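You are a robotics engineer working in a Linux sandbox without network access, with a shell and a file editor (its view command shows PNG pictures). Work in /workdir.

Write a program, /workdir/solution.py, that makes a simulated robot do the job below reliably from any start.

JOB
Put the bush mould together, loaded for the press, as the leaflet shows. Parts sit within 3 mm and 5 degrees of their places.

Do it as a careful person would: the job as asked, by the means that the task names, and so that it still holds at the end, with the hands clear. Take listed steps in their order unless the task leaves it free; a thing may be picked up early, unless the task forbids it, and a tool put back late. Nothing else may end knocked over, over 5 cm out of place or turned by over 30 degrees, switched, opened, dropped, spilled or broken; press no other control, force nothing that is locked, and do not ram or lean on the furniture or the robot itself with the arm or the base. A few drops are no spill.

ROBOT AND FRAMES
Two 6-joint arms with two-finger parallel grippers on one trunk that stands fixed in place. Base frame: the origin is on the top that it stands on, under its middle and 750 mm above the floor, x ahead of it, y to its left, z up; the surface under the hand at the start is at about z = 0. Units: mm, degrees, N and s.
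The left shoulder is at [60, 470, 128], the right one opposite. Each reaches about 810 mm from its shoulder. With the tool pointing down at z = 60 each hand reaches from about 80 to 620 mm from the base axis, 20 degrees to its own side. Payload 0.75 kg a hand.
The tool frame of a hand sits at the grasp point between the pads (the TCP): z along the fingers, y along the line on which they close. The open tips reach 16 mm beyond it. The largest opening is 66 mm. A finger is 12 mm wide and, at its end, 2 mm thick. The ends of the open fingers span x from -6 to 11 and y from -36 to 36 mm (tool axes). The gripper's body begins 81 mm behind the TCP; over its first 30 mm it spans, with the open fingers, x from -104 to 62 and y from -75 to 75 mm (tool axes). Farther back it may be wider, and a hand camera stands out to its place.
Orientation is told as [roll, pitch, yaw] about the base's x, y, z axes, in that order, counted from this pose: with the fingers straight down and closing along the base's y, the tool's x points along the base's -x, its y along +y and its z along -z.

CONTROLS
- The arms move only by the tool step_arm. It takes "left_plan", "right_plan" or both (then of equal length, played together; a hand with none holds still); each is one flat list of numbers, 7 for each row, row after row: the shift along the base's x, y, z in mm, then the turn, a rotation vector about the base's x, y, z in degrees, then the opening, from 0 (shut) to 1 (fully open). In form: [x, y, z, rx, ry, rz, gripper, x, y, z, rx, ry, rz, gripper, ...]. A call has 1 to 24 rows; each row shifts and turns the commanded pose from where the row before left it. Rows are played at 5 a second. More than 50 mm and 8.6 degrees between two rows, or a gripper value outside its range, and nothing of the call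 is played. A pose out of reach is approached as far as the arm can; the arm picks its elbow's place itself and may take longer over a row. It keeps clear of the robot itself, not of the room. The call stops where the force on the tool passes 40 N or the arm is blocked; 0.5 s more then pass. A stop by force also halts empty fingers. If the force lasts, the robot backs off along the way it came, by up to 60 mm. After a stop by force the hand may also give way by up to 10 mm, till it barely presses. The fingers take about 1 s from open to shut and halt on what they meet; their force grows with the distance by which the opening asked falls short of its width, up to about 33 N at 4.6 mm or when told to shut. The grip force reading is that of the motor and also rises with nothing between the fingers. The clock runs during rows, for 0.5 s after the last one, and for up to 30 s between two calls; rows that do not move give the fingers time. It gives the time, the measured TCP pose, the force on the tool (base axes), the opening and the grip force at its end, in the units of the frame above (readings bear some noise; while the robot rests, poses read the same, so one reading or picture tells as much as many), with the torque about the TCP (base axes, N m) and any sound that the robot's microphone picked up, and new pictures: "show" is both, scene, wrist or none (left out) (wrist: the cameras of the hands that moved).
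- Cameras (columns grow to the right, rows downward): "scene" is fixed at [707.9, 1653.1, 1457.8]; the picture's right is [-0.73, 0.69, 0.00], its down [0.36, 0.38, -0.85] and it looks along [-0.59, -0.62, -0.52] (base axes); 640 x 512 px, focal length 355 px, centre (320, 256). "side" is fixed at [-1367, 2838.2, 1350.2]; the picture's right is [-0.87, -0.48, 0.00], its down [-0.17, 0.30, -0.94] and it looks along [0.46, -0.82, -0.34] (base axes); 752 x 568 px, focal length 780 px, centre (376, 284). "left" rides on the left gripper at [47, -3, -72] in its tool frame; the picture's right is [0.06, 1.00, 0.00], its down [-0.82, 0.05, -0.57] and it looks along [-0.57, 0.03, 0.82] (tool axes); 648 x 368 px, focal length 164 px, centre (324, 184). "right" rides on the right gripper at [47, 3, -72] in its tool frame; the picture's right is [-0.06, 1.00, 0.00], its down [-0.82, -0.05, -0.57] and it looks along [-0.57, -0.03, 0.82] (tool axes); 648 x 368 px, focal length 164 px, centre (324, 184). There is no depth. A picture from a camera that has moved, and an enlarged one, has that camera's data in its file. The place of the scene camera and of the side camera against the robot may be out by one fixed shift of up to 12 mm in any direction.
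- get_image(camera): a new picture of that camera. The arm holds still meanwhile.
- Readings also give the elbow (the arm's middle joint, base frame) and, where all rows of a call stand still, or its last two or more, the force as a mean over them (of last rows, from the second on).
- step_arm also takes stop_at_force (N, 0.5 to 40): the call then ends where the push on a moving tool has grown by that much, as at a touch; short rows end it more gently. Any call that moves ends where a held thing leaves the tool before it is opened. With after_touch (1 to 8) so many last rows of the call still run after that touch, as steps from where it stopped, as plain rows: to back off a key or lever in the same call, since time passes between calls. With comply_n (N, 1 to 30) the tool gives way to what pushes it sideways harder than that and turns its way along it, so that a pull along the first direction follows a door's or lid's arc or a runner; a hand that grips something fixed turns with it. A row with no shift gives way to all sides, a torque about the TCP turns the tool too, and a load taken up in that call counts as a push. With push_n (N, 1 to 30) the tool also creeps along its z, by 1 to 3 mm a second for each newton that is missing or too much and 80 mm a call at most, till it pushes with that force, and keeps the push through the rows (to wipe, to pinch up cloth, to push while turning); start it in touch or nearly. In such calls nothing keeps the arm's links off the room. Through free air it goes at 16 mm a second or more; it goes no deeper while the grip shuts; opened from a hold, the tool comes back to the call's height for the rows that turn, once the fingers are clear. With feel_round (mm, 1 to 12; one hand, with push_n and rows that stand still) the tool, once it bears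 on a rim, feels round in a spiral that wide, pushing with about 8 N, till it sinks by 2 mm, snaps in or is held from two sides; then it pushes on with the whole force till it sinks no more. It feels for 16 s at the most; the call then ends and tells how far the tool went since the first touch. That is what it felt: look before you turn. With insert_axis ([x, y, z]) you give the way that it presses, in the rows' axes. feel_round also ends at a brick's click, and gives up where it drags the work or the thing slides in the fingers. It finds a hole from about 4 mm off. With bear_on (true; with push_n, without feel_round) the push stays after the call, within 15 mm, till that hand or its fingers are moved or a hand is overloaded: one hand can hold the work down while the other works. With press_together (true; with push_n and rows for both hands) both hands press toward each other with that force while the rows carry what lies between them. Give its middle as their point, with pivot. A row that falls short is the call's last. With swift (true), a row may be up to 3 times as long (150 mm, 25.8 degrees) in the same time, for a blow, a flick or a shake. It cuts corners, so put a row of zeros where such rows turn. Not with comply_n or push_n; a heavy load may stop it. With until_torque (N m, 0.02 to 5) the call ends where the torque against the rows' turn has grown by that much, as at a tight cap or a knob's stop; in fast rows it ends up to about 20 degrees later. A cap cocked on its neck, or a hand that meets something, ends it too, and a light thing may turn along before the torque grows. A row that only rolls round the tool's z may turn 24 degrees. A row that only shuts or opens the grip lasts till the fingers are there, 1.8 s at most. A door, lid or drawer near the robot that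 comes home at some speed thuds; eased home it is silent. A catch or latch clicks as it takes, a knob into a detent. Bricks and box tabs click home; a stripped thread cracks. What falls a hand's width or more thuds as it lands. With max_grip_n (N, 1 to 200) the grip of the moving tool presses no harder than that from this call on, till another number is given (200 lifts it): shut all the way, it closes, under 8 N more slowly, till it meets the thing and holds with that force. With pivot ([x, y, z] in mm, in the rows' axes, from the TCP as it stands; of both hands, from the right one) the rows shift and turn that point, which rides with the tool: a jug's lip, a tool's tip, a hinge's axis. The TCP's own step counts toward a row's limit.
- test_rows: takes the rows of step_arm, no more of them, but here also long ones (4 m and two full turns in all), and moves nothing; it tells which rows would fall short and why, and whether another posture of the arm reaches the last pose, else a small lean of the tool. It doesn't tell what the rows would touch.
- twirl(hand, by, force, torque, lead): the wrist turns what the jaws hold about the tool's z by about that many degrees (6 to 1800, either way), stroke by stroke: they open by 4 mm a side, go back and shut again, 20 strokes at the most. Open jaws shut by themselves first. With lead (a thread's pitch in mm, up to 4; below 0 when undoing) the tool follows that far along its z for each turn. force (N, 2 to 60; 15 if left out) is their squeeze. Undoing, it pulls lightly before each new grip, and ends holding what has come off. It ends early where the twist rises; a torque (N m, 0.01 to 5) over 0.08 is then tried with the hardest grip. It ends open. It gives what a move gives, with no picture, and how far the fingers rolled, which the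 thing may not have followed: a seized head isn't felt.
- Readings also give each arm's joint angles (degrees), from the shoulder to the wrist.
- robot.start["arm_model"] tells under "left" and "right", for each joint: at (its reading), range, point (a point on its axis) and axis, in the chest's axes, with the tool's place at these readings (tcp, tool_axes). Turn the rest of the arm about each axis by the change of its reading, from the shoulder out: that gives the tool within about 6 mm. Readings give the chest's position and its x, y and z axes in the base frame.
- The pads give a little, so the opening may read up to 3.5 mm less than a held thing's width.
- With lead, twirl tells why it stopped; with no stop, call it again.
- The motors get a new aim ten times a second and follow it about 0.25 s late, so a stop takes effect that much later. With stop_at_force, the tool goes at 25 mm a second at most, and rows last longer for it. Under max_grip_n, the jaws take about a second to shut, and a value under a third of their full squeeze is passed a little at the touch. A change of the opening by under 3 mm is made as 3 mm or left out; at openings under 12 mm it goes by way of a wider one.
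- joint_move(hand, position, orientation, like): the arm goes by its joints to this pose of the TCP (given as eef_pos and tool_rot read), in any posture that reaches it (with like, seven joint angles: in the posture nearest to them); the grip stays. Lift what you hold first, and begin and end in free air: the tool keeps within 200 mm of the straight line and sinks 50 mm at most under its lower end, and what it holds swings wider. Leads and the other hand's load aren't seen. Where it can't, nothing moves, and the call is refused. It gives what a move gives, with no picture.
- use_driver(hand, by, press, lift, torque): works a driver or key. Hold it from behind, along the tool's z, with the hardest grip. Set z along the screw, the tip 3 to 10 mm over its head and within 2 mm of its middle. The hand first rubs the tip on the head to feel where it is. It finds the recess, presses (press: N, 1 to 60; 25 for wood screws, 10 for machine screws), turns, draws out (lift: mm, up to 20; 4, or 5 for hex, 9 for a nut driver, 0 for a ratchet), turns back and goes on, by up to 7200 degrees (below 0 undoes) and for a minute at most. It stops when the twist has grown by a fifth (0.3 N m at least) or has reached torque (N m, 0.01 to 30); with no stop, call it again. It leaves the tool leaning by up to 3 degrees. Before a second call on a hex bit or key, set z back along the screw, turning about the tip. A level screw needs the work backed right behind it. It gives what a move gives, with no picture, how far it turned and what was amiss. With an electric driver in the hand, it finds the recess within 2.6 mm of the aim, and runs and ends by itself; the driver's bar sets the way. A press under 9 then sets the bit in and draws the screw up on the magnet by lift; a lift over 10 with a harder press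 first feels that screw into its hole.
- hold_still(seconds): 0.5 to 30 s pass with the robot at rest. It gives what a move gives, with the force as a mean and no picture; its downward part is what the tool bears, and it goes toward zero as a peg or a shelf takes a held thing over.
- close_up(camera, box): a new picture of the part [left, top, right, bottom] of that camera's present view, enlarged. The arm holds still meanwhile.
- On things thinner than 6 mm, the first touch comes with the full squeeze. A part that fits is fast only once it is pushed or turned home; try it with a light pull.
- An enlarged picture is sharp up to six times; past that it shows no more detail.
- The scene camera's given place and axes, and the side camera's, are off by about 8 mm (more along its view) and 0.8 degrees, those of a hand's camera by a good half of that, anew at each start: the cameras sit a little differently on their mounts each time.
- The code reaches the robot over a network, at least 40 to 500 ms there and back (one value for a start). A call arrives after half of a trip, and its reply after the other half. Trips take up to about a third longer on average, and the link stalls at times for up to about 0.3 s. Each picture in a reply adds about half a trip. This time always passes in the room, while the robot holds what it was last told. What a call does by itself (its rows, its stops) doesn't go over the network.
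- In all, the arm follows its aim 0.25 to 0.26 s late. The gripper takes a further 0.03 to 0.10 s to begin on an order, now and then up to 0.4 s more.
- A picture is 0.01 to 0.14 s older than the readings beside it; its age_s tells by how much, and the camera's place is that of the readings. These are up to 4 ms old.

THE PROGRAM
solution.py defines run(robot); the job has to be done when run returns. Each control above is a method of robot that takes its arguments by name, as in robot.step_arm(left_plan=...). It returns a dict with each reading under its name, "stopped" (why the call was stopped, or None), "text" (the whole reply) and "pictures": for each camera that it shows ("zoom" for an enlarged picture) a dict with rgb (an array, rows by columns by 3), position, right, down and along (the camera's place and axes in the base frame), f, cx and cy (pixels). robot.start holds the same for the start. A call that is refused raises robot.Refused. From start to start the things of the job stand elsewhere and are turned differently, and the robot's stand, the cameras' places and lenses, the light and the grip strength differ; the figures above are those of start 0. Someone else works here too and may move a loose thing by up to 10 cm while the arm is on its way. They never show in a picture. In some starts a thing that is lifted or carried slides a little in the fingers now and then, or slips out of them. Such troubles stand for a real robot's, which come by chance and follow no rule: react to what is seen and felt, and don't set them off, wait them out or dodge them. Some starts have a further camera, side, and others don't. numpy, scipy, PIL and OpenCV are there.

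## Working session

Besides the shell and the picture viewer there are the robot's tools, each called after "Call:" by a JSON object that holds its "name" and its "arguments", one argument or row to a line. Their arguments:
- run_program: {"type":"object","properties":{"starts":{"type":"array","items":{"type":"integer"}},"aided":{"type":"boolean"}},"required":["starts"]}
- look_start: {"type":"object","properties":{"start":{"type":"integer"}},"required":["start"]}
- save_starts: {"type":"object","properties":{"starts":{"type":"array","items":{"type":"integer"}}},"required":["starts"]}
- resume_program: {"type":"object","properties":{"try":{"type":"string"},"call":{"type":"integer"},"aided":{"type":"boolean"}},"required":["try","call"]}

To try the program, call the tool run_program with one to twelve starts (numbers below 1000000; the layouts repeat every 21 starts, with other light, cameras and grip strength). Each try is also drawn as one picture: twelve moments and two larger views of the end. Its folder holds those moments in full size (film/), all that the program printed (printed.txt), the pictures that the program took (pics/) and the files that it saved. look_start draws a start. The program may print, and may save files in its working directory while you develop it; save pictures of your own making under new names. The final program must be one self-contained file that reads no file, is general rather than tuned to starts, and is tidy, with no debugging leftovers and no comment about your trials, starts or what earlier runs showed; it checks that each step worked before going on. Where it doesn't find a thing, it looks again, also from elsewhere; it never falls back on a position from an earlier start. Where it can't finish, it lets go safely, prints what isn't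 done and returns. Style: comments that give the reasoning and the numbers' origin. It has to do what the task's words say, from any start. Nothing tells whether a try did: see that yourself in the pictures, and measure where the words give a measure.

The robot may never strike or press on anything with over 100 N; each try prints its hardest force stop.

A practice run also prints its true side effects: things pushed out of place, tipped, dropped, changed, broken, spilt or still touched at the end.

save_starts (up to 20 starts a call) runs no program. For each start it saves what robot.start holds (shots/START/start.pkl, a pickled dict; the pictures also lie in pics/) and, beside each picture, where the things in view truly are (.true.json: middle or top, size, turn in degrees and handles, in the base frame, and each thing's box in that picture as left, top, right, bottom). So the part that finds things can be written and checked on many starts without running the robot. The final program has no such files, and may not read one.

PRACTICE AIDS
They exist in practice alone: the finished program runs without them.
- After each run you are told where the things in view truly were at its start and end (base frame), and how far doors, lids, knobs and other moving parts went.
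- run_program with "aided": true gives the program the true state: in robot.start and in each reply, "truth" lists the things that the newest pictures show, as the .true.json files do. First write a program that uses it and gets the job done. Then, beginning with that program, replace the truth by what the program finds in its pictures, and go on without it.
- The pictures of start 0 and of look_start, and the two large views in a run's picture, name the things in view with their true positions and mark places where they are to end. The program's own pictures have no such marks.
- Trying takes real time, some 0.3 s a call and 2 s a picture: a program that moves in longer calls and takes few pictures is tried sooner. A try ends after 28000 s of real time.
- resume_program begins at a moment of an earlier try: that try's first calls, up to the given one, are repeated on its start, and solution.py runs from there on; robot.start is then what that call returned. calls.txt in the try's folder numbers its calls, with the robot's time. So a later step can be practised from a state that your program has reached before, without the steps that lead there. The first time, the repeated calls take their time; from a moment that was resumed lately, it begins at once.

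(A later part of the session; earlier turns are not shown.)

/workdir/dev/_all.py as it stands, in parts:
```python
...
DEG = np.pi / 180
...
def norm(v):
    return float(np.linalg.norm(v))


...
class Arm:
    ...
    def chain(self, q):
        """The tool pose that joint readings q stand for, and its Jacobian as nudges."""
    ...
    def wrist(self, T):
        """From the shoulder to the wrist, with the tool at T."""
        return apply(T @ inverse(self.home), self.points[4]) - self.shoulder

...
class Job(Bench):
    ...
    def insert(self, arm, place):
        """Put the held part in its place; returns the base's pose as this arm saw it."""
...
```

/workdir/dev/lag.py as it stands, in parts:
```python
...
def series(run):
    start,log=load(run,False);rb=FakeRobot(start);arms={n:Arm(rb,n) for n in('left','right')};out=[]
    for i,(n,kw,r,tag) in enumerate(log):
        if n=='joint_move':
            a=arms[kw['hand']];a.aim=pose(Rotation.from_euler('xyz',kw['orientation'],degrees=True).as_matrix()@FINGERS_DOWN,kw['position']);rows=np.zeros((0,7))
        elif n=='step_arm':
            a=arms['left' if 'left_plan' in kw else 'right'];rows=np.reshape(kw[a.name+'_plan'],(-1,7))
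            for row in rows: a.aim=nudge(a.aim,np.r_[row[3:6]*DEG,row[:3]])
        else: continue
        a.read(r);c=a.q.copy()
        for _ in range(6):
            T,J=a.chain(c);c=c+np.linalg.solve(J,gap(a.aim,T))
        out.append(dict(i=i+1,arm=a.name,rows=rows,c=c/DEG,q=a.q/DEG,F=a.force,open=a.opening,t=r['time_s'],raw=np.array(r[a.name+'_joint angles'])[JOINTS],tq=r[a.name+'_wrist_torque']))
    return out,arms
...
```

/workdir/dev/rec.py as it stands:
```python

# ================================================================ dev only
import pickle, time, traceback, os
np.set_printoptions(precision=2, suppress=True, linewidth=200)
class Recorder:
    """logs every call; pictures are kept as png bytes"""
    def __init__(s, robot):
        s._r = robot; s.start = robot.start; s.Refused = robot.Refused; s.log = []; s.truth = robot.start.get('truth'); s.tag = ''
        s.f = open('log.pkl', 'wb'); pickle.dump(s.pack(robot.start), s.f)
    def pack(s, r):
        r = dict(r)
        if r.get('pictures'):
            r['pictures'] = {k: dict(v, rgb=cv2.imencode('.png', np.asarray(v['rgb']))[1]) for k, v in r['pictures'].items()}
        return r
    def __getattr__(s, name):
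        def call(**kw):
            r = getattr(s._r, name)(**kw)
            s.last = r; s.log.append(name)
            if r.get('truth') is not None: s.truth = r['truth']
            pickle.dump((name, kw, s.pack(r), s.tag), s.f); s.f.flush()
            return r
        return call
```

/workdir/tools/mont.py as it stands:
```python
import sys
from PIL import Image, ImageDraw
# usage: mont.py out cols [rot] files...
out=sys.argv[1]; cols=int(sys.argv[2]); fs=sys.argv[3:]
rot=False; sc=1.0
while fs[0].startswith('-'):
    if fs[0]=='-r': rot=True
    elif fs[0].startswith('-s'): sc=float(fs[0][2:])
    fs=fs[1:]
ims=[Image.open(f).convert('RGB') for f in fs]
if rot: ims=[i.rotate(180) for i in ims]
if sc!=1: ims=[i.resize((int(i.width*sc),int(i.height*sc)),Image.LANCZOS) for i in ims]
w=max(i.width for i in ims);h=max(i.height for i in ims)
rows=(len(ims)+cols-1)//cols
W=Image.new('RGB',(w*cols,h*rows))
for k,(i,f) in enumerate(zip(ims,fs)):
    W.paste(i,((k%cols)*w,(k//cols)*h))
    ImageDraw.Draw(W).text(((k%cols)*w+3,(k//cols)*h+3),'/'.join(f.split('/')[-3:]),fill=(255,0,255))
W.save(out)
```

```bash
cd /workdir/dev && sed -i "s/tq=r\[a.name+'_wrist_torque'\])/tq=r[a.name+'_wrist_torque'],tag=tag)/" lag.py && cat > /tmp/x.py <<'EOF'
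import sys;sys.path.insert(0,'/workdir/dev')
from lag import *
for run in('014_start0','014_start3'):
    S,arms=series(run);a=arms['right']
    for tag in dict.fromkeys(s['tag'] for s in S):
        if not tag: continue
        X=[s for s in S if s['tag']==tag and s['arm']=='right'][:40]
        if tag=='pivot': X=X[:30]
        r=np.array([norm(a.wrist(a.chain(s['q']*DEG)[0]))-norm(a.wrist(a.chain(s['c']*DEG)[0])) for s in X])
        L=np.array([s['c']-s['q'] for s in X]);d=r-r.mean()
        print(run,'%-7s'%tag,'sd %.2f dsd %.2f ac1 %.2f ac2 %.2f'%(r.std(),np.diff(r).std(),d[1:]@d[:-1]/(d@d),d[2:]@d[:-2]/(d@d)),'lag sd',L[::2].std(0),'\n     ',' '.join('%.1f'%v for v in r))
EOF
python3 /tmp/x.py
```

```text
014_start0 zero    sd 0.03 dsd 0.01 ac1 0.78 ac2 0.57 lag sd [0.01 0.08 0.05 0.05 0.01 0.01] 
      -1.9 -1.9 -1.9 -1.9 -1.9 -1.9 -1.9 -1.8 -1.8 -1.8 -1.8 -1.8 -1.8 -1.8 -1.8 -1.8 -1.8 -1.8 -1.8 -1.8
014_start0 tiny    sd 0.01 dsd 0.01 ac1 0.52 ac2 0.42 lag sd [0.01 0.05 0.02 0.   0.02 0.  ] 
      -1.8 -1.8 -1.8 -1.8 -1.8 -1.8 -1.8 -1.8 -1.8 -1.8 -1.8 -1.8 -1.8 -1.8 -1.8 -1.8 -1.8 -1.8 -1.8 -1.8 -1.8 -1.8 -1.8 -1.8 -1.8 -1.8 -1.8 -1.8 -1.8 -1.8 -1.8 -1.8 -1.8 -1.8 -1.8 -1.8 -1.8 -1.8 -1.8 -1.8
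014_start0 half    sd 0.34 dsd 0.21 ac1 0.68 ac2 0.28 lag sd [0.02 0.33 0.58 0.   0.3  0.01] 
      -1.7 -1.7 -1.2 -0.4 -0.4 -0.4 -0.2 -0.2 -0.5 -0.5 -0.6 -0.6 -0.4 -0.4 -0.3 -0.3 -0.3 -0.5 -0.5 -0.5 -0.5 -0.5 -0.5 -0.4 -0.4 -0.4 -0.4 -0.4 -0.5 -0.5 -0.5 -0.5 -0.5 -1.2 -1.0 -1.0 -0.9 -0.5 -0.5 -0.6
014_start0 three   sd 0.39 dsd 0.34 ac1 0.61 ac2 0.35 lag sd [0.01 0.16 0.75 0.   0.4  0.01] 
      -0.9 -1.0 -0.5 -0.6 -0.7 -0.8 -0.9 -0.8 -0.7 -0.8 -0.6 -0.7 -0.8 0.3 0.4 -0.6 -0.7 -0.8 -1.6 -1.0 -0.9 -0.9 -0.8 -0.6 -0.6 -0.7 -0.1 -0.6 -0.4 -0.4 -0.5 -0.3 -0.4 -0.4 -0.2 0.0 0.0 0.1 0.1 -0.4
014_start0 zero2   sd 0.01 dsd 0.01 ac1 0.44 ac2 -0.02 lag sd [0.01 0.03 0.01 0.   0.01 0.01] 
      -0.4 -0.4 -0.4 -0.4 -0.4 -0.4 -0.4 -0.4 -0.4 -0.4
014_start0 turn    sd 0.46 dsd 0.40 ac1 0.62 ac2 0.38 lag sd [0.04 0.21 0.86 0.08 0.52 0.14] 
      -0.3 -0.8 -0.9 -0.9 -0.5 -0.5 -0.5 -0.5 -0.5 -0.0 -0.4 -0.4 -0.4 0.4 0.3 0.1 0.1 0.1 0.1 0.1 0.3 0.3 0.3 0.2 0.1 0.1 0.1 0.1 -0.3 -0.4 -1.3 -0.2 -0.2 -1.2 -1.5 -0.3 -0.2 -0.2 -0.2 -0.2
014_start0 norest  sd 0.42 dsd 0.30 ac1 0.75 ac2 0.43 lag sd [0.05 0.18 0.79 0.01 0.4  0.07] 
      -0.3 -0.4 0.6 0.9 0.9 0.8 0.4 -0.0 0.0 -0.0 0.0 -0.2 0.0 0.2 -0.1 -0.1 -0.2 -0.1 -0.1 -0.2 -0.5 -0.6 -0.4 -0.4 -0.4 -0.4 -0.0 -0.1 0.0 0.2 0.5 0.1 -0.7 -0.8 -0.8 -0.8 -0.5 -0.5 0.1 0.1
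014_start0 five    sd 0.39 dsd 0.52 ac1 0.10 ac2 -0.10 lag sd [0.04 0.16 0.78 0.02 0.4  0.06] 
      0.1 -0.1 0.1 0.0 -0.8 -0.3 -0.2 -0.6 -0.9 -0.3 -0.5 -0.8 -0.3 -0.5 -0.4 0.0 -0.1 -0.6 -1.0 -1.0 -0.1 -0.2 -0.9 -0.1 -0.7 -0.3 0.1 -0.7 -0.3 -0.2 -0.2 -0.5 -0.1 -0.3 -0.7 -0.3 -1.7 -1.1 0.1 -0.6
014_start0 twenty  sd 0.80 dsd 0.60 ac1 0.71 ac2 0.43 lag sd [0.15 0.68 1.66 0.01 0.88 0.13] 
      -0.9 -0.8 -1.1 -0.1 -0.2 0.0 0.6 0.9 0.2 0.4 -0.6 -0.5 -0.8 -2.0 -1.4 -0.8 -0.7 0.1 0.1 -0.6 -0.7 -0.6 0.1 0.1 0.1 0.8 1.5 1.4 1.1 -0.4
014_start0 force   sd 0.33 dsd 0.22 ac1 0.70 ac2 0.28 lag sd [0.04 0.13 0.59 0.   0.33 0.05] 
      -0.7 -0.7 -0.5 -0.1 0.1 0.0 0.2 -0.0 -0.1 0.0 0.0 -0.1 -0.6 -0.5 -0.6 -0.3 -0.3 -0.3 -0.1 0.4 0.4 0.2 -0.1 -0.1 0.1 0.0 -0.2 -0.7 -0.7 -0.8
014_start0 pivot   sd 0.24 dsd 0.25 ac1 0.40 ac2 0.26 lag sd [0.01 0.1  0.45 0.03 0.25 0.09] 
      -0.6 -0.6 -0.9 -0.7 -1.1 -0.2 -0.2 -0.3 -0.3 -0.3 -0.2 -0.7 -0.7 -0.5 -0.5 -0.8 -0.8 -0.8 -0.7 -0.7 -0.7 -0.5 -0.4 -0.4 -0.4 -0.5 -0.5 -0.4 -0.4 -0.0
014_start3 zero    sd 0.05 dsd 0.01 ac1 0.82 ac2 0.63 lag sd [0.02 0.11 0.1  0.03 0.04 0.02] 
      0.0 0.0 0.1 0.1 0.1 0.1 0.1 0.1 0.1 0.2 0.2 0.2 0.2 0.2 0.2 0.2 0.2 0.2 0.2 0.2
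014_start3 tiny    sd 0.02 dsd 0.01 ac1 0.85 ac2 0.70 lag sd [0.01 0.06 0.03 0.   0.02 0.01] 
      0.2 0.2 0.2 0.2 0.2 0.2 0.2 0.2 0.2 0.2 0.2 0.2 0.2 0.2 0.2 0.2 0.2 0.2 0.2 0.2 0.2 0.2 0.2 0.2 0.2 0.2 0.2 0.2 0.2 0.2 0.2 0.2 0.2 0.2 0.2 0.2 0.2 0.2 0.2 0.2
014_start3 half    sd 0.30 dsd 0.30 ac1 0.51 ac2 0.25 lag sd [0.01 0.12 0.61 0.   0.31 0.01] 
      0.2 -0.2 -0.2 -0.3 -0.3 -0.3 -0.4 -0.2 -0.1 -0.1 -0.1 -0.1 -0.4 0.3 0.4 0.3 0.1 0.1 0.1 0.1 0.1 -0.1 -0.7 -0.6 -0.6 0.2 0.2 0.2 0.2 0.2 0.2 -0.0 0.4 -0.1 0.0 0.4 0.4 0.4 -0.3 -0.0
014_start3 three   sd 0.64 dsd 0.44 ac1 0.77 ac2 0.47 lag sd [0.03 0.39 1.08 0.01 0.53 0.03] 
      -0.3 -0.2 -0.2 -0.2 -0.3 -0.2 0.4 0.3 0.3 0.5 0.5 -0.6 -0.4 -0.4 -0.6 -0.6 -1.4 -2.2 -1.1 -0.6 -0.3 -0.6 -0.5 -0.6 -0.1 -0.5 -1.1 -1.4 -1.1 -0.8 -0.6 -0.9 -0.9 -0.8 0.2 0.4 0.6 0.8 0.7 0.1
014_start3 zero2   sd 0.04 dsd 0.01 ac1 0.63 ac2 0.42 lag sd [0.01 0.06 0.08 0.   0.04 0.02] 
      0.1 0.1 0.1 0.1 0.0 0.0 0.0 0.0 0.0 0.0
014_start3 turn    sd 0.32 dsd 0.24 ac1 0.72 ac2 0.40 lag sd [0.01 0.17 0.6  0.05 0.3  0.01] 
      0.1 0.2 0.2 0.2 0.2 0.2 -0.4 -0.4 -0.5 -0.5 -0.5 -0.5 -0.5 0.3 0.4 0.4 -0.0 -0.2 -0.3 -0.3 -0.3 0.1 -0.0 -0.0 -0.0 -0.1 0.3 0.3 0.3 0.4 0.4 0.3 -0.5 -0.5 -0.5 -0.5 -0.5 -0.3 -0.2 -0.3
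014_start3 norest  sd 0.56 dsd 0.43 ac1 0.71 ac2 0.45 lag sd [0.04 0.31 0.99 0.04 0.51 0.12] 
      -0.1 0.3 0.0 0.1 -0.2 -0.1 0.2 0.1 -0.3 -0.6 -0.9 -1.0 -0.9 0.5 0.5 0.6 -0.3 0.0 0.0 -0.5 -0.1 0.2 0.3 -0.4 -1.0 -1.3 -1.2 -0.8 -1.3 -1.1 -1.3 -1.1 -1.4 -0.6 -0.7 -0.6 -0.6 0.1 -0.4 -0.8
014_start3 five    sd 0.44 dsd 0.55 ac1 0.25 ac2 0.32 lag sd [0.03 0.2  0.75 0.   0.35 0.03] 
      -0.9 -0.6 -0.5 -0.0 0.1 0.5 -0.4 -0.6 -0.9 -1.0 -0.8 -0.3 -0.3 -0.5 0.1 -0.3 -0.6 -0.4 -0.6 -1.1 -1.4 -0.1 -1.2 -0.1 -1.2 -0.8 -0.5 -0.0 -0.5 0.1 -0.4 0.3 -0.3 0.1 -0.6 -0.6 0.2 -0.0 0.0 -0.5
014_start3 twenty  sd 0.62 dsd 0.63 ac1 0.47 ac2 0.04 lag sd [0.15 0.52 1.24 0.02 0.58 0.12] 
      -0.7 -0.3 -0.9 -0.5 0.2 0.0 -0.2 0.3 -1.3 -0.9 -0.1 0.0 -0.5 -1.2 -1.0 -0.2 -0.2 0.8 0.2 -0.2 -0.6 0.2 1.0 0.8 0.3 0.4 0.8 -0.3 -0.8 -0.8
014_start3 force   sd 0.42 dsd 0.33 ac1 0.63 ac2 0.18 lag sd [0.04 0.16 0.71 0.   0.33 0.02] 
      -0.5 -0.6 -0.4 -0.5 -0.6 -0.6 -0.5 -0.5 -0.5 -0.3 -0.0 0.0 0.0 -0.8 -0.6 -0.6 -0.1 -0.2 -0.9 -0.9 -0.8 -0.6 -0.5 -0.3 0.0 -0.3 -1.2 -1.5 -1.4 -1.5
014_start3 pivot   sd 0.55 dsd 0.36 ac1 0.78 ac2 0.64 lag sd [0.05 0.38 1.04 0.03 0.48 0.05] 
      -1.0 -1.1 -1.3 -0.8 -0.8 -1.2 -1.5 -0.9 -0.7 -1.2 -1.5 -1.0 -1.0 -0.7 -0.9 -0.6 -0.6 -0.7 -0.2 -1.0 -0.3 -0.1 0.2 0.4 0.5 0.2 0.3 -0.2 -0.7 -0.5
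```

```bash
cd /workdir && python3 tools/mont.py /tmp/v.png 3 runs/012_start0/ann/0{25,26,27,28,34,35}* runs/012_start5/ann/0{28,29,30}*
```

```text
(no output)
```

View /tmp/v.png

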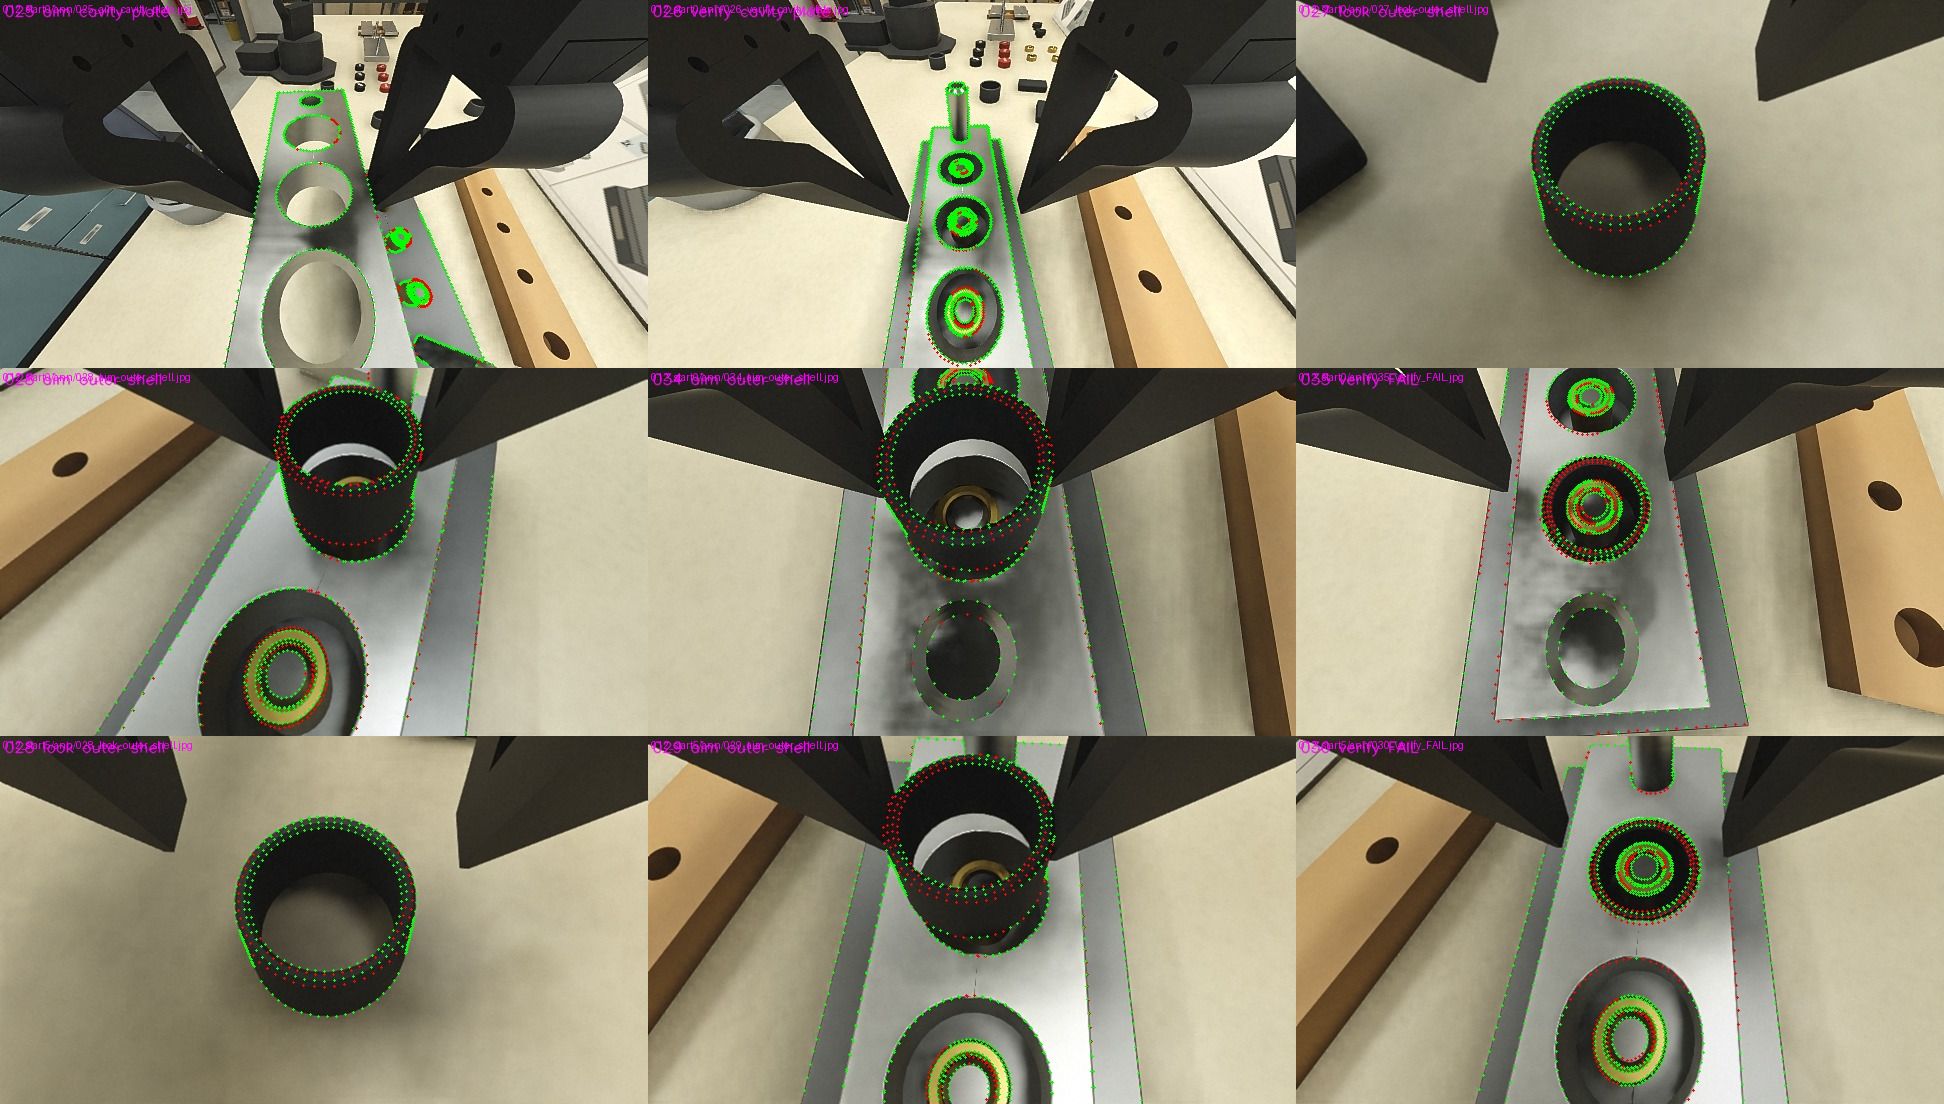

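```bash
cd /workdir; ls; wc -l src/*; cat build.sh; ls dev tools runs
```

```text
build.sh
dev
pics
runs
shots
solution.py
src
start0
tools
   10 src/00_head.py
  295 src/10_geom.py
   80 src/15_parts.py
  204 src/20_vision.py
  316 src/30_arm.py
   84 src/35_room.py
  219 src/40_bench.py
  431 src/50_job.py
   14 src/90_run.py
 1653 total
#!/bin/bash
# build.sh            -> final solution ; build.sh TAIL -> dev build
cd /workdir
if [ -z "$1" ]; then cat src/[0-9]*.py > solution.py; else cat src/[0-9]*.py dev/rec.py dev/trace.py dev/tail_$1.py > solution.py; fi
python3 -m py_compile solution.py && rm -rf __pycache__ && wc -l solution.py
dev:
_all.py
an1.py
an10.py
an11.py
an12.py
an13.py
an14.py
an15.py
an16.py
an17.py
an18.py
an19.py
an2.py
an20.py
an3.py
an4.py
an5.py
an6.py
an7.py
an8.py
an9.py
cal_008_start0.pkl
cal_008_start2.pkl
cal_010_start12.pkl
cal_010_start5.pkl
cal_010_start7.pkl
calls.py
exp_head.py
fit0.py
lag.py
lib0.py
offline.py
rec.py
replay.py
show.py
stock_008_start0.pkl
stock_008_start2.pkl
stock_010_start12.pkl
stock_010_start5.pkl
stock_010_start7.pkl
t1.py
t2.py
t3.py
t4.py
t4b.py
t4c.py
t4d.py
t5.py
t6.py
t7.py
tail_collect.py
tail_job.py
tail_move.py
tail_noise.py
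tail_noise2.py
trace.py

runs:
002_start0
003_start0
004_start0
005_start1
005_start3
006_start1
006_start3
007_start0
007_start2
008_start0
008_start2
009_start0
009_start2
010_start12
010_start3
010_start5
010_start7
011_start0
012_start0
012_start5
013_start0
013_start3
014_start0
014_start3

tools:
lay.py
mont.py
```

```bash
cd /workdir; cat src/00_head.py src/10_geom.py src/15_parts.py
```

```text
"""Put the bush mould together as its leaflet shows."""
import itertools

import cv2
import numpy as np
from scipy.fft import fft2, ifft2
from scipy.optimize import least_squares, lsq_linear
from scipy.spatial import ConvexHull
from scipy.spatial.transform import Rotation

# ---------------------------------------------------------------- poses (4 x 4, mm, radians)

DEG = np.pi / 180
UP = np.array([0.0, 0.0, 1.0])
FINGERS_DOWN = np.diag([-1.0, 1.0, -1.0])


class Trouble(Exception):
    """A step didn't work; the message says what was seen or felt."""


class Surprise(Trouble):
    """Things don't stand as they were last seen, so the bench has to be looked over again."""


def turn(vector):
    return cv2.Rodrigues(np.array(vector, float))[0]


def pose(R=np.eye(3), p=(0, 0, 0)):
    T = np.eye(4)
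    T[:3, :3], T[:3, 3] = R, p
    return T


def flat(x, y, z=0.0, yaw=0.0):
    return pose(turn(yaw * UP), (x, y, z))


def inverse(T):
    return pose(T[:3, :3].T, -T[:3, :3].T @ T[:3, 3])


def apply(T, points):
    return np.asarray(points, float) @ T[:3, :3].T + T[:3, 3]


def nudge(T, x):
    """T turned about its own origin by x[:3] and shifted by x[3:], both in the outer axes."""
    return pose(turn(x[:3]) @ T[:3, :3], T[:3, 3] + x[3:])


def shifted(T, shift):
    return pose(T[:3, :3], T[:3, 3] + shift)


def gap(A, B):
    """The nudge that takes B to A."""
    R = Rotation.from_matrix(A[:3, :3] @ B[:3, :3].T)
    return np.r_[R.as_rotvec(), A[:3, 3] - B[:3, 3]]


def norm(v):
    return float(np.linalg.norm(v))


def unit(v):
    return v / np.maximum(np.linalg.norm(v, axis=-1, keepdims=True), 1e-9)


def yaw_of(T):
    return np.arctan2(T[1, 0], T[0, 0])


def tilt_of(T):
    """Angle between a body's z and the vertical, whichever end is up."""
    return np.arccos(min(1.0, abs(T[2, 2])))


def wrap(angle, period=2 * np.pi):
    return (angle + period / 2) % period - period / 2


def facing(T, like):
    """The pose of a thing that is the same turned by 180 degrees, turned to be nearest to `like`."""
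    return T if T[:3, 0] @ like[:3, 0] > 0 else T @ flat(0, 0, 0, np.pi)


def attitude(yaw, lean):
    """Tool axes: the camera looks towards `yaw`, and the fingers lean that way by `lean`."""
    return turn(yaw * UP) @ turn([0, -lean, 0]) @ FINGERS_DOWN


# ---------------------------------------------------------------- shapes

class Solid:
    """A convex body as half spaces: for lines of sight and for clearances."""

    def __init__(self, corners):
        self.corners = np.array(corners, float)
        hull = ConvexHull(self.corners)
        planes = np.unique(hull.equations.round(4), axis=0)
        self.normals, self.offsets = planes[:, :3], planes[:, 3]
        # Points every 7 mm along the hull's edges: nothing here is thin enough to slip between.
        pairs = {pair for face in hull.simplices for pair in itertools.combinations(sorted(face), 2)}
        self.points = np.unique(np.vstack([np.linspace(a, b, int(norm(b - a) / 7) + 2)
                                           for a, b in self.corners[list(pairs)]]).round(1), axis=0)
        self.middle = (self.corners.min(0) + self.corners.max(0)) / 2
        self.radius = np.linalg.norm(self.corners - self.middle, axis=1).max()

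    def distance(self, points):
        """Never more than the true distance; negative inside."""
        return (points @ self.normals.T + self.offsets).max(-1)

    def hides(self, eye, points):
        start = self.normals @ eye + self.offsets - 0.3
        slope = (points - eye) @ self.normals.T
        with np.errstate(divide="ignore", invalid="ignore"):
            t = -start / slope
        enter = np.where(slope < 0, t, 0).max(-1)
        leave = np.where(slope >= 0, t, 1).min(-1)
        # A ray counts as free over its last 2 mm, where things rest on each other.
        return enter < np.minimum(leave, 1 - 2 / np.linalg.norm(points - eye, axis=-1))


def cuboid(xs, ys, zs):
    return Solid(list(itertools.product(xs, ys, zs)))


def post(*sections):
    """The hull of level circles, each given as (x, z, radius)."""
    return Solid([(x + r * np.cos(a), r * np.sin(a), z) for x, z, r in sections for a in np.arange(12) * 30 * DEG])


def solids_of(bodies):
    return [(solid, body.T) for body in bodies for solid in body.shape.solids]


def in_sight(eye, points, solids):
    seen = np.ones(len(points), bool)
    if not (len(points) and solids):
        return seen
    # Only solids whose bounding ball meets a ray need the full test.
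    towards = np.array([T[:3, :3] @ solid.middle + T[:3, 3] for solid, T in solids]) - eye
    passing = (towards ** 2).sum(1) - np.maximum((unit(points - eye) @ towards.T).max(0), 0) ** 2
    for (solid, T), square in zip(solids, passing):
        if square < solid.radius ** 2:
            back = inverse(T)
            seen[seen] = ~solid.hides(apply(back, eye), apply(back, points[seen]))
    return seen


class Shape:
    """What a thing shows as edges in a picture, sampled about every `pitch` mm.

    A sample is a point, the edge's direction there and the outward normals of the two faces
    that meet; it is in view when either face is. Rounded edges move with the eye.
    """

    def __init__(self, pitch):
        self.pitch = pitch
        self.sharp, self.rounded = np.zeros((0, 4, 3)), np.zeros((0, 5, 3))
        self.solids = []

    def _along(self, a, b, *more):
        a, b = np.array(a, float), np.array(b, float)
        count = max(3, int(norm(b - a) / self.pitch))
        points = a + (np.arange(count)[:, None] + 0.5) / count * (b - a)
        return np.stack(np.broadcast_arrays(points, unit(b - a), *map(np.array, more)), 1)

    def line(self, a, b, face, other):
        self.sharp = np.vstack([self.sharp, self._along(a, b, face, other)])

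    def fillet(self, a, b, radius, face=(0, 0, 0), other=(0, 0, 0)):
        """A rounded edge round the axis a-b; without faces, both sides of a barrel."""
        for side in (radius, -radius):
            self.rounded = np.vstack([self.rounded, self._along(a, b, face, other, (side, 0, 0))])

    def ring(self, centre, radius, slope=0.0, other=0.0):
        """A level circle between faces whose normals lie `slope` and `other` out from +z."""
        count = int(np.clip(2 * np.pi * radius / self.pitch, 16, 60))
        a = np.arange(count) * 2 * np.pi / count
        out = np.c_[np.cos(a), np.sin(a), 0 * a]
        faces = [np.sin(s) * out + np.cos(s) * UP for s in (slope, other)]
        self.sharp = np.vstack([self.sharp, np.stack(
            [np.array(centre) + radius * out, np.cross(UP, out), *faces], 1)])

    def box(self, length, width, low, high, foot=True):
        corners = np.array([(1, 1, 0), (1, -1, 0), (-1, -1, 0), (-1, 1, 0)]) * [length / 2, width / 2, 0]
        faces = np.array([(1, 0, 0), (0, -1, 0), (-1, 0, 0), (0, 1, 0)], float)
        for i in range(4):
            a, b = corners[i], corners[(i + 1) % 4]
            self.line(a + high * UP, b + high * UP, UP, faces[i])
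            self.line(a + low * UP, a + high * UP, faces[i], faces[i - 1])
            if foot:
                self.line(a + low * UP, b + low * UP, -UP, faces[i])
        self.solids.append(cuboid((-length / 2, length / 2), (-width / 2, width / 2), (low, high)))

    def edges(self, eye):
        """Points and directions of the edges that face `eye` (in the thing's own frame)."""
        s, r = self.sharp, self.rounded
        sight = unit(eye - s[:, 0])
        facing = np.maximum((sight * s[:, 2]).sum(1), (sight * s[:, 3]).sum(1)) > 0.05
        out = unit(np.cross(r[:, 1], eye - r[:, 0])) * np.sign(r[:, 4, :1])
        radius = np.abs(r[:, 4, :1])
        # Seen from a finite distance the outline lies a little towards the eye.
        across = np.cross(np.cross(r[:, 1], eye - r[:, 0]), r[:, 1])
        out = unit(out + radius * across / ((across ** 2).sum(1, keepdims=True) + 1e-9))
        outline = np.minimum((out * r[:, 2]).sum(1), (out * r[:, 3]).sum(1)) >= 0
        points = np.vstack([s[facing, 0], (r[:, 0] + radius * out)[outline]])
        along = np.vstack([s[facing, 1], r[outline, 1]])
        # An edge within 11 degrees of the line of sight shrinks to a few pixels and tells nothing.
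        broadside = np.abs((unit(eye - points) * along).sum(1)) < 0.98
        return points[broadside], along[broadside]

    def corners(self):
        return np.vstack([solid.corners for solid in self.solids] or [self.sharp[:, 0]])


class Assembly(Shape):
    """Bodies that move as one and hide each other's edges."""

    def __init__(self, members):
        super().__init__(0)
        self.members = members

    def corners(self):
        return np.vstack([apply(body.T, body.shape.corners()) for body in self.members])

    def edges(self, eye):
        found = []
        for body in self.members:
            points, along = body.shape.edges(apply(inverse(body.T), eye))
            points, along = apply(body.T, points), along @ body.T[:3, :3].T
            seen = in_sight(eye, points, solids_of(other for other in self.members if other is not body))
            found.append((points[seen], along[seen]))
        return (np.vstack(column) for column in zip(*found))


def turned_shape(diameter, length, chamfer, bore=None):
    """A pin or sleeve along z about its middle, the same at both ends."""
    shape, r, h = Shape(max(1.0, length / 40)), diameter / 2, length / 2
    for end, slopes in ((1, (0, 45 * DEG, 90 * DEG)), (-1, (180 * DEG, 135 * DEG, 90 * DEG))):
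        shape.ring((0, 0, end * h), r - chamfer, slopes[0], slopes[1])
        shape.ring((0, 0, end * (h - chamfer)), r, slopes[1], slopes[2])
        if bore:
            shape.ring((0, 0, end * h), bore / 2 + chamfer, slopes[0], slopes[0])
            shape.ring((0, 0, end * (h - chamfer)), bore / 2, slopes[0], slopes[0])
    shape.fillet((0, 0, chamfer - h), (0, 0, h - chamfer), r)
    shape.solids.append(post((0, -h, r), (0, h, r)))
    return shape


def plate_shape(length, width, low, high, holes):
    shape = Shape(3.0)
    shape.box(length, width, low, high)
    shape.pitch = 1.8
    for x, diameter in holes:
        shape.ring((x, 0, high), diameter / 2)
    return shape


def slab_shape(size, radius):
    """A block with rounded edges, about its middle."""
    shape, half = Shape(1.5), np.array(size) / 2
    for i, j, k in ((0, 1, 2), (1, 2, 0), (2, 0, 1)):
        for a, b in itertools.product((-1, 1), repeat=2):
            along, face, other = np.eye(3)[i], a * np.eye(3)[j], b * np.eye(3)[k]
            middle, reach = (face + other) * (half - radius), along * (half - radius)
            shape.fillet(middle - reach, middle + reach, radius, face, other)
    shape.solids.append(cuboid(*zip(-half, half)))
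    return shape


# ---------------------------------------------------------------- the gripper, in the tool frame

MAX_OPENING = 66.0
TIP = np.array([2.9, 0.0, 14.9])    # middle between the fingertips, triangulated from pictures
# A finger's sections as (z, half width, inner y, outer y), y counted from its tip's inner face;
# measured in side views taken by the other hand.
FINGER_SECTIONS = np.array([(16, 6, 0, 2.5), (-4, 12, 1, 11), (-24, 20, 2.5, 21),
                            (-44, 29, 3.5, 25), (-58, 29, 4, 25), (-75, 21, 4, 25)])
FINGER = Solid([(TIP[0] + side * half, y, z) for z, half, inner, outer in FINGER_SECTIONS
                for side in (-1, 1) for y in (inner, outer)])
# Behind the fingers: their rail, the camera, the housing opposite it and the wrist.
HAND = [cuboid((-35, 25), (-75, 75), (-105, -72)), cuboid((25, 62), (-15, 15), (-110, -65)),
        cuboid((-104, -35), (-25, 25), (-135, -81)), cuboid((-45, 45), (-50, 50), (-240, -105))]


def finger_frames(opening):
    """Where FINGER sits in the tool frame, and its mirror image."""
    return [pose(np.diag([1.0, side, 1.0]), (0, side * opening / 2, 0)) for side in (1, -1)]


def fingertips_shape(opening):
    """The outline of both fingertips as the hand's own camera sees it."""
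    shape = Shape(1.0)
    outline = np.array([(-10.66, 2.31, -10), (-2.12, 0, 14.9), (7.92, 0, 14.9),
                        (7.92, 1.52, 14.9), (12.83, 12.71, -10)])
    for frame in finger_frames(opening):
        points = apply(frame, outline)
        for i in (0, 1, 3):
            shape.line(points[i], points[i + 1], -UP, -UP)
    return shape

# ---------------------------------------------------------------- the kit
# Sizes are those of the kit's parts, measured in enlarged pictures to about 0.2 mm.

class Kind:
    """A sort of thing. Its frame is at its middle, z up as it sits in the mould.

    `bite` is how far down from its top the fingertips take it; `weight` is in kg.
    """

    def __init__(self, name, shape, bite=0.0, weight=0.0, colour=None, is_round=False):
        self.name, self.shape, self.bite, self.weight = name, shape, bite, weight
        self.colour, self.is_round = colour, is_round
        self.length, self.width, self.height = np.ptp(shape.corners(), axis=0)
        self.rest = flat(0, 0, -shape.corners()[:, 2].min())


class Body:
    def __init__(self, kind, T):
        self.kind, self.shape, self.T = kind, kind.shape, T


GUIDE_X, CORE_X, CHARGE_X = (86, -86), (47, 0, -47), (27, -27)
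HOLE_DEPTH, POT_DEPTH, POT = 16.5, 14.0, (119.5, 37.2)


def holes(xs, diameter):
    return [(x, diameter) for x in xs]


def pot_plate_shape():
    shape, (x, y) = plate_shape(204, 56, -10, 10, holes(GUIDE_X, 17.4)), np.array(POT) / 2
    rim = np.array([(x, y, 10), (x, -y, 10), (-x, -y, 10), (-x, y, 10)])
    for i in range(4):
        shape.line(rim[i - 1], rim[i], UP, UP)
    shape.solids = [cuboid((-102, 102), (-28, 28), (-10, 10 - POT_DEPTH))]
    for side in (1, -1):
        shape.solids += [cuboid((side * x, side * 102), (-28, 28), (-10, 10)),
                         cuboid((-x, x), (side * y, side * 28), (-10, 10))]
    return shape


def plunger_plate_shape():
    shape = plate_shape(204, 56, 1, 11, holes(GUIDE_X, 17.4))
    shape.solids.append(cuboid((-59, 59), (-18, 18), (-11, 1)))
    return shape


def leaflet_shape():
    """An A3 sheet with a printed frame, leaning back on a prop; x points away from the reader."""
    shape, rise, front = Shape(4.0), unit(np.array([135.0, 0, 265])), (-0.89, 0, 0.45)
    for margin in (0, 8.5):
        ends = [margin * rise + (0, side * (210 - margin), 0) for side in (1, -1)]
        shape.line(*ends, front, front)
        for end in ends:
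            shape.line(end, end + 250 * rise, front, front)
    shape.solids.append(Solid([(x, y, z) for x, z in ((-3, 0), (132, 265), (193, 0)) for y in (-213, 213)]))
    return shape


def solid_shape(*solids):
    shape = Shape(0)
    shape.solids = list(solids)
    return shape


BASE = Kind("mould base", plate_shape(220, 90, -12, 12, holes(GUIDE_X, 16.9) + holes(CORE_X, 12.9)))
GUIDE_PIN = Kind("guide pin", turned_shape(16, 87, 2.5), 20, 0.13, is_round=True)
CORE_PIN = Kind("core pin", turned_shape(12, 40.5, 1.5), 16, is_round=True)
TUBE = Kind("inner tube", turned_shape(19, 24, 0.65, 12.6), 14, colour="brass", is_round=True)
SHELL = Kind("outer shell", turned_shape(36, 24, 0.85, 30.3), 9, colour="black", is_round=True)
CAVITY_PLATE = Kind("cavity plate", plate_shape(204, 56, -12, 12, holes(GUIDE_X, 17.4) + holes(CORE_X, 37.4)), 18, 0.5)
POT_PLATE = Kind("pot plate", pot_plate_shape(), 16, 0.45)
PLUNGER_PLATE = Kind("plunger plate", plunger_plate_shape(), 14, 0.45)
CHARGE = Kind("rubber charge", slab_shape((52, 29, 12), 3), 7, colour="black")
LEAFLET = Kind("leaflet", leaflet_shape())
BLOCK = Kind("pin block", plate_shape(250, 48, -10, 10, []))
BLOCK_PLACES = [flat(x, 0, -4 + GUIDE_PIN.height / 2) for x in (104, -104)]
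MAST = Kind("mast", solid_shape(post((0, 0, 51), (0, 20, 51)), post((0, 0, 45), (-5, 70, 40)),
                                post((0, 50, 30), (-120, 620, 30))))
ARM_FOOT = Kind("arm's foot", solid_shape(post((0, 0, 102), (0, 22, 102)), post((0, 0, 65), (0, 170, 65))))
```

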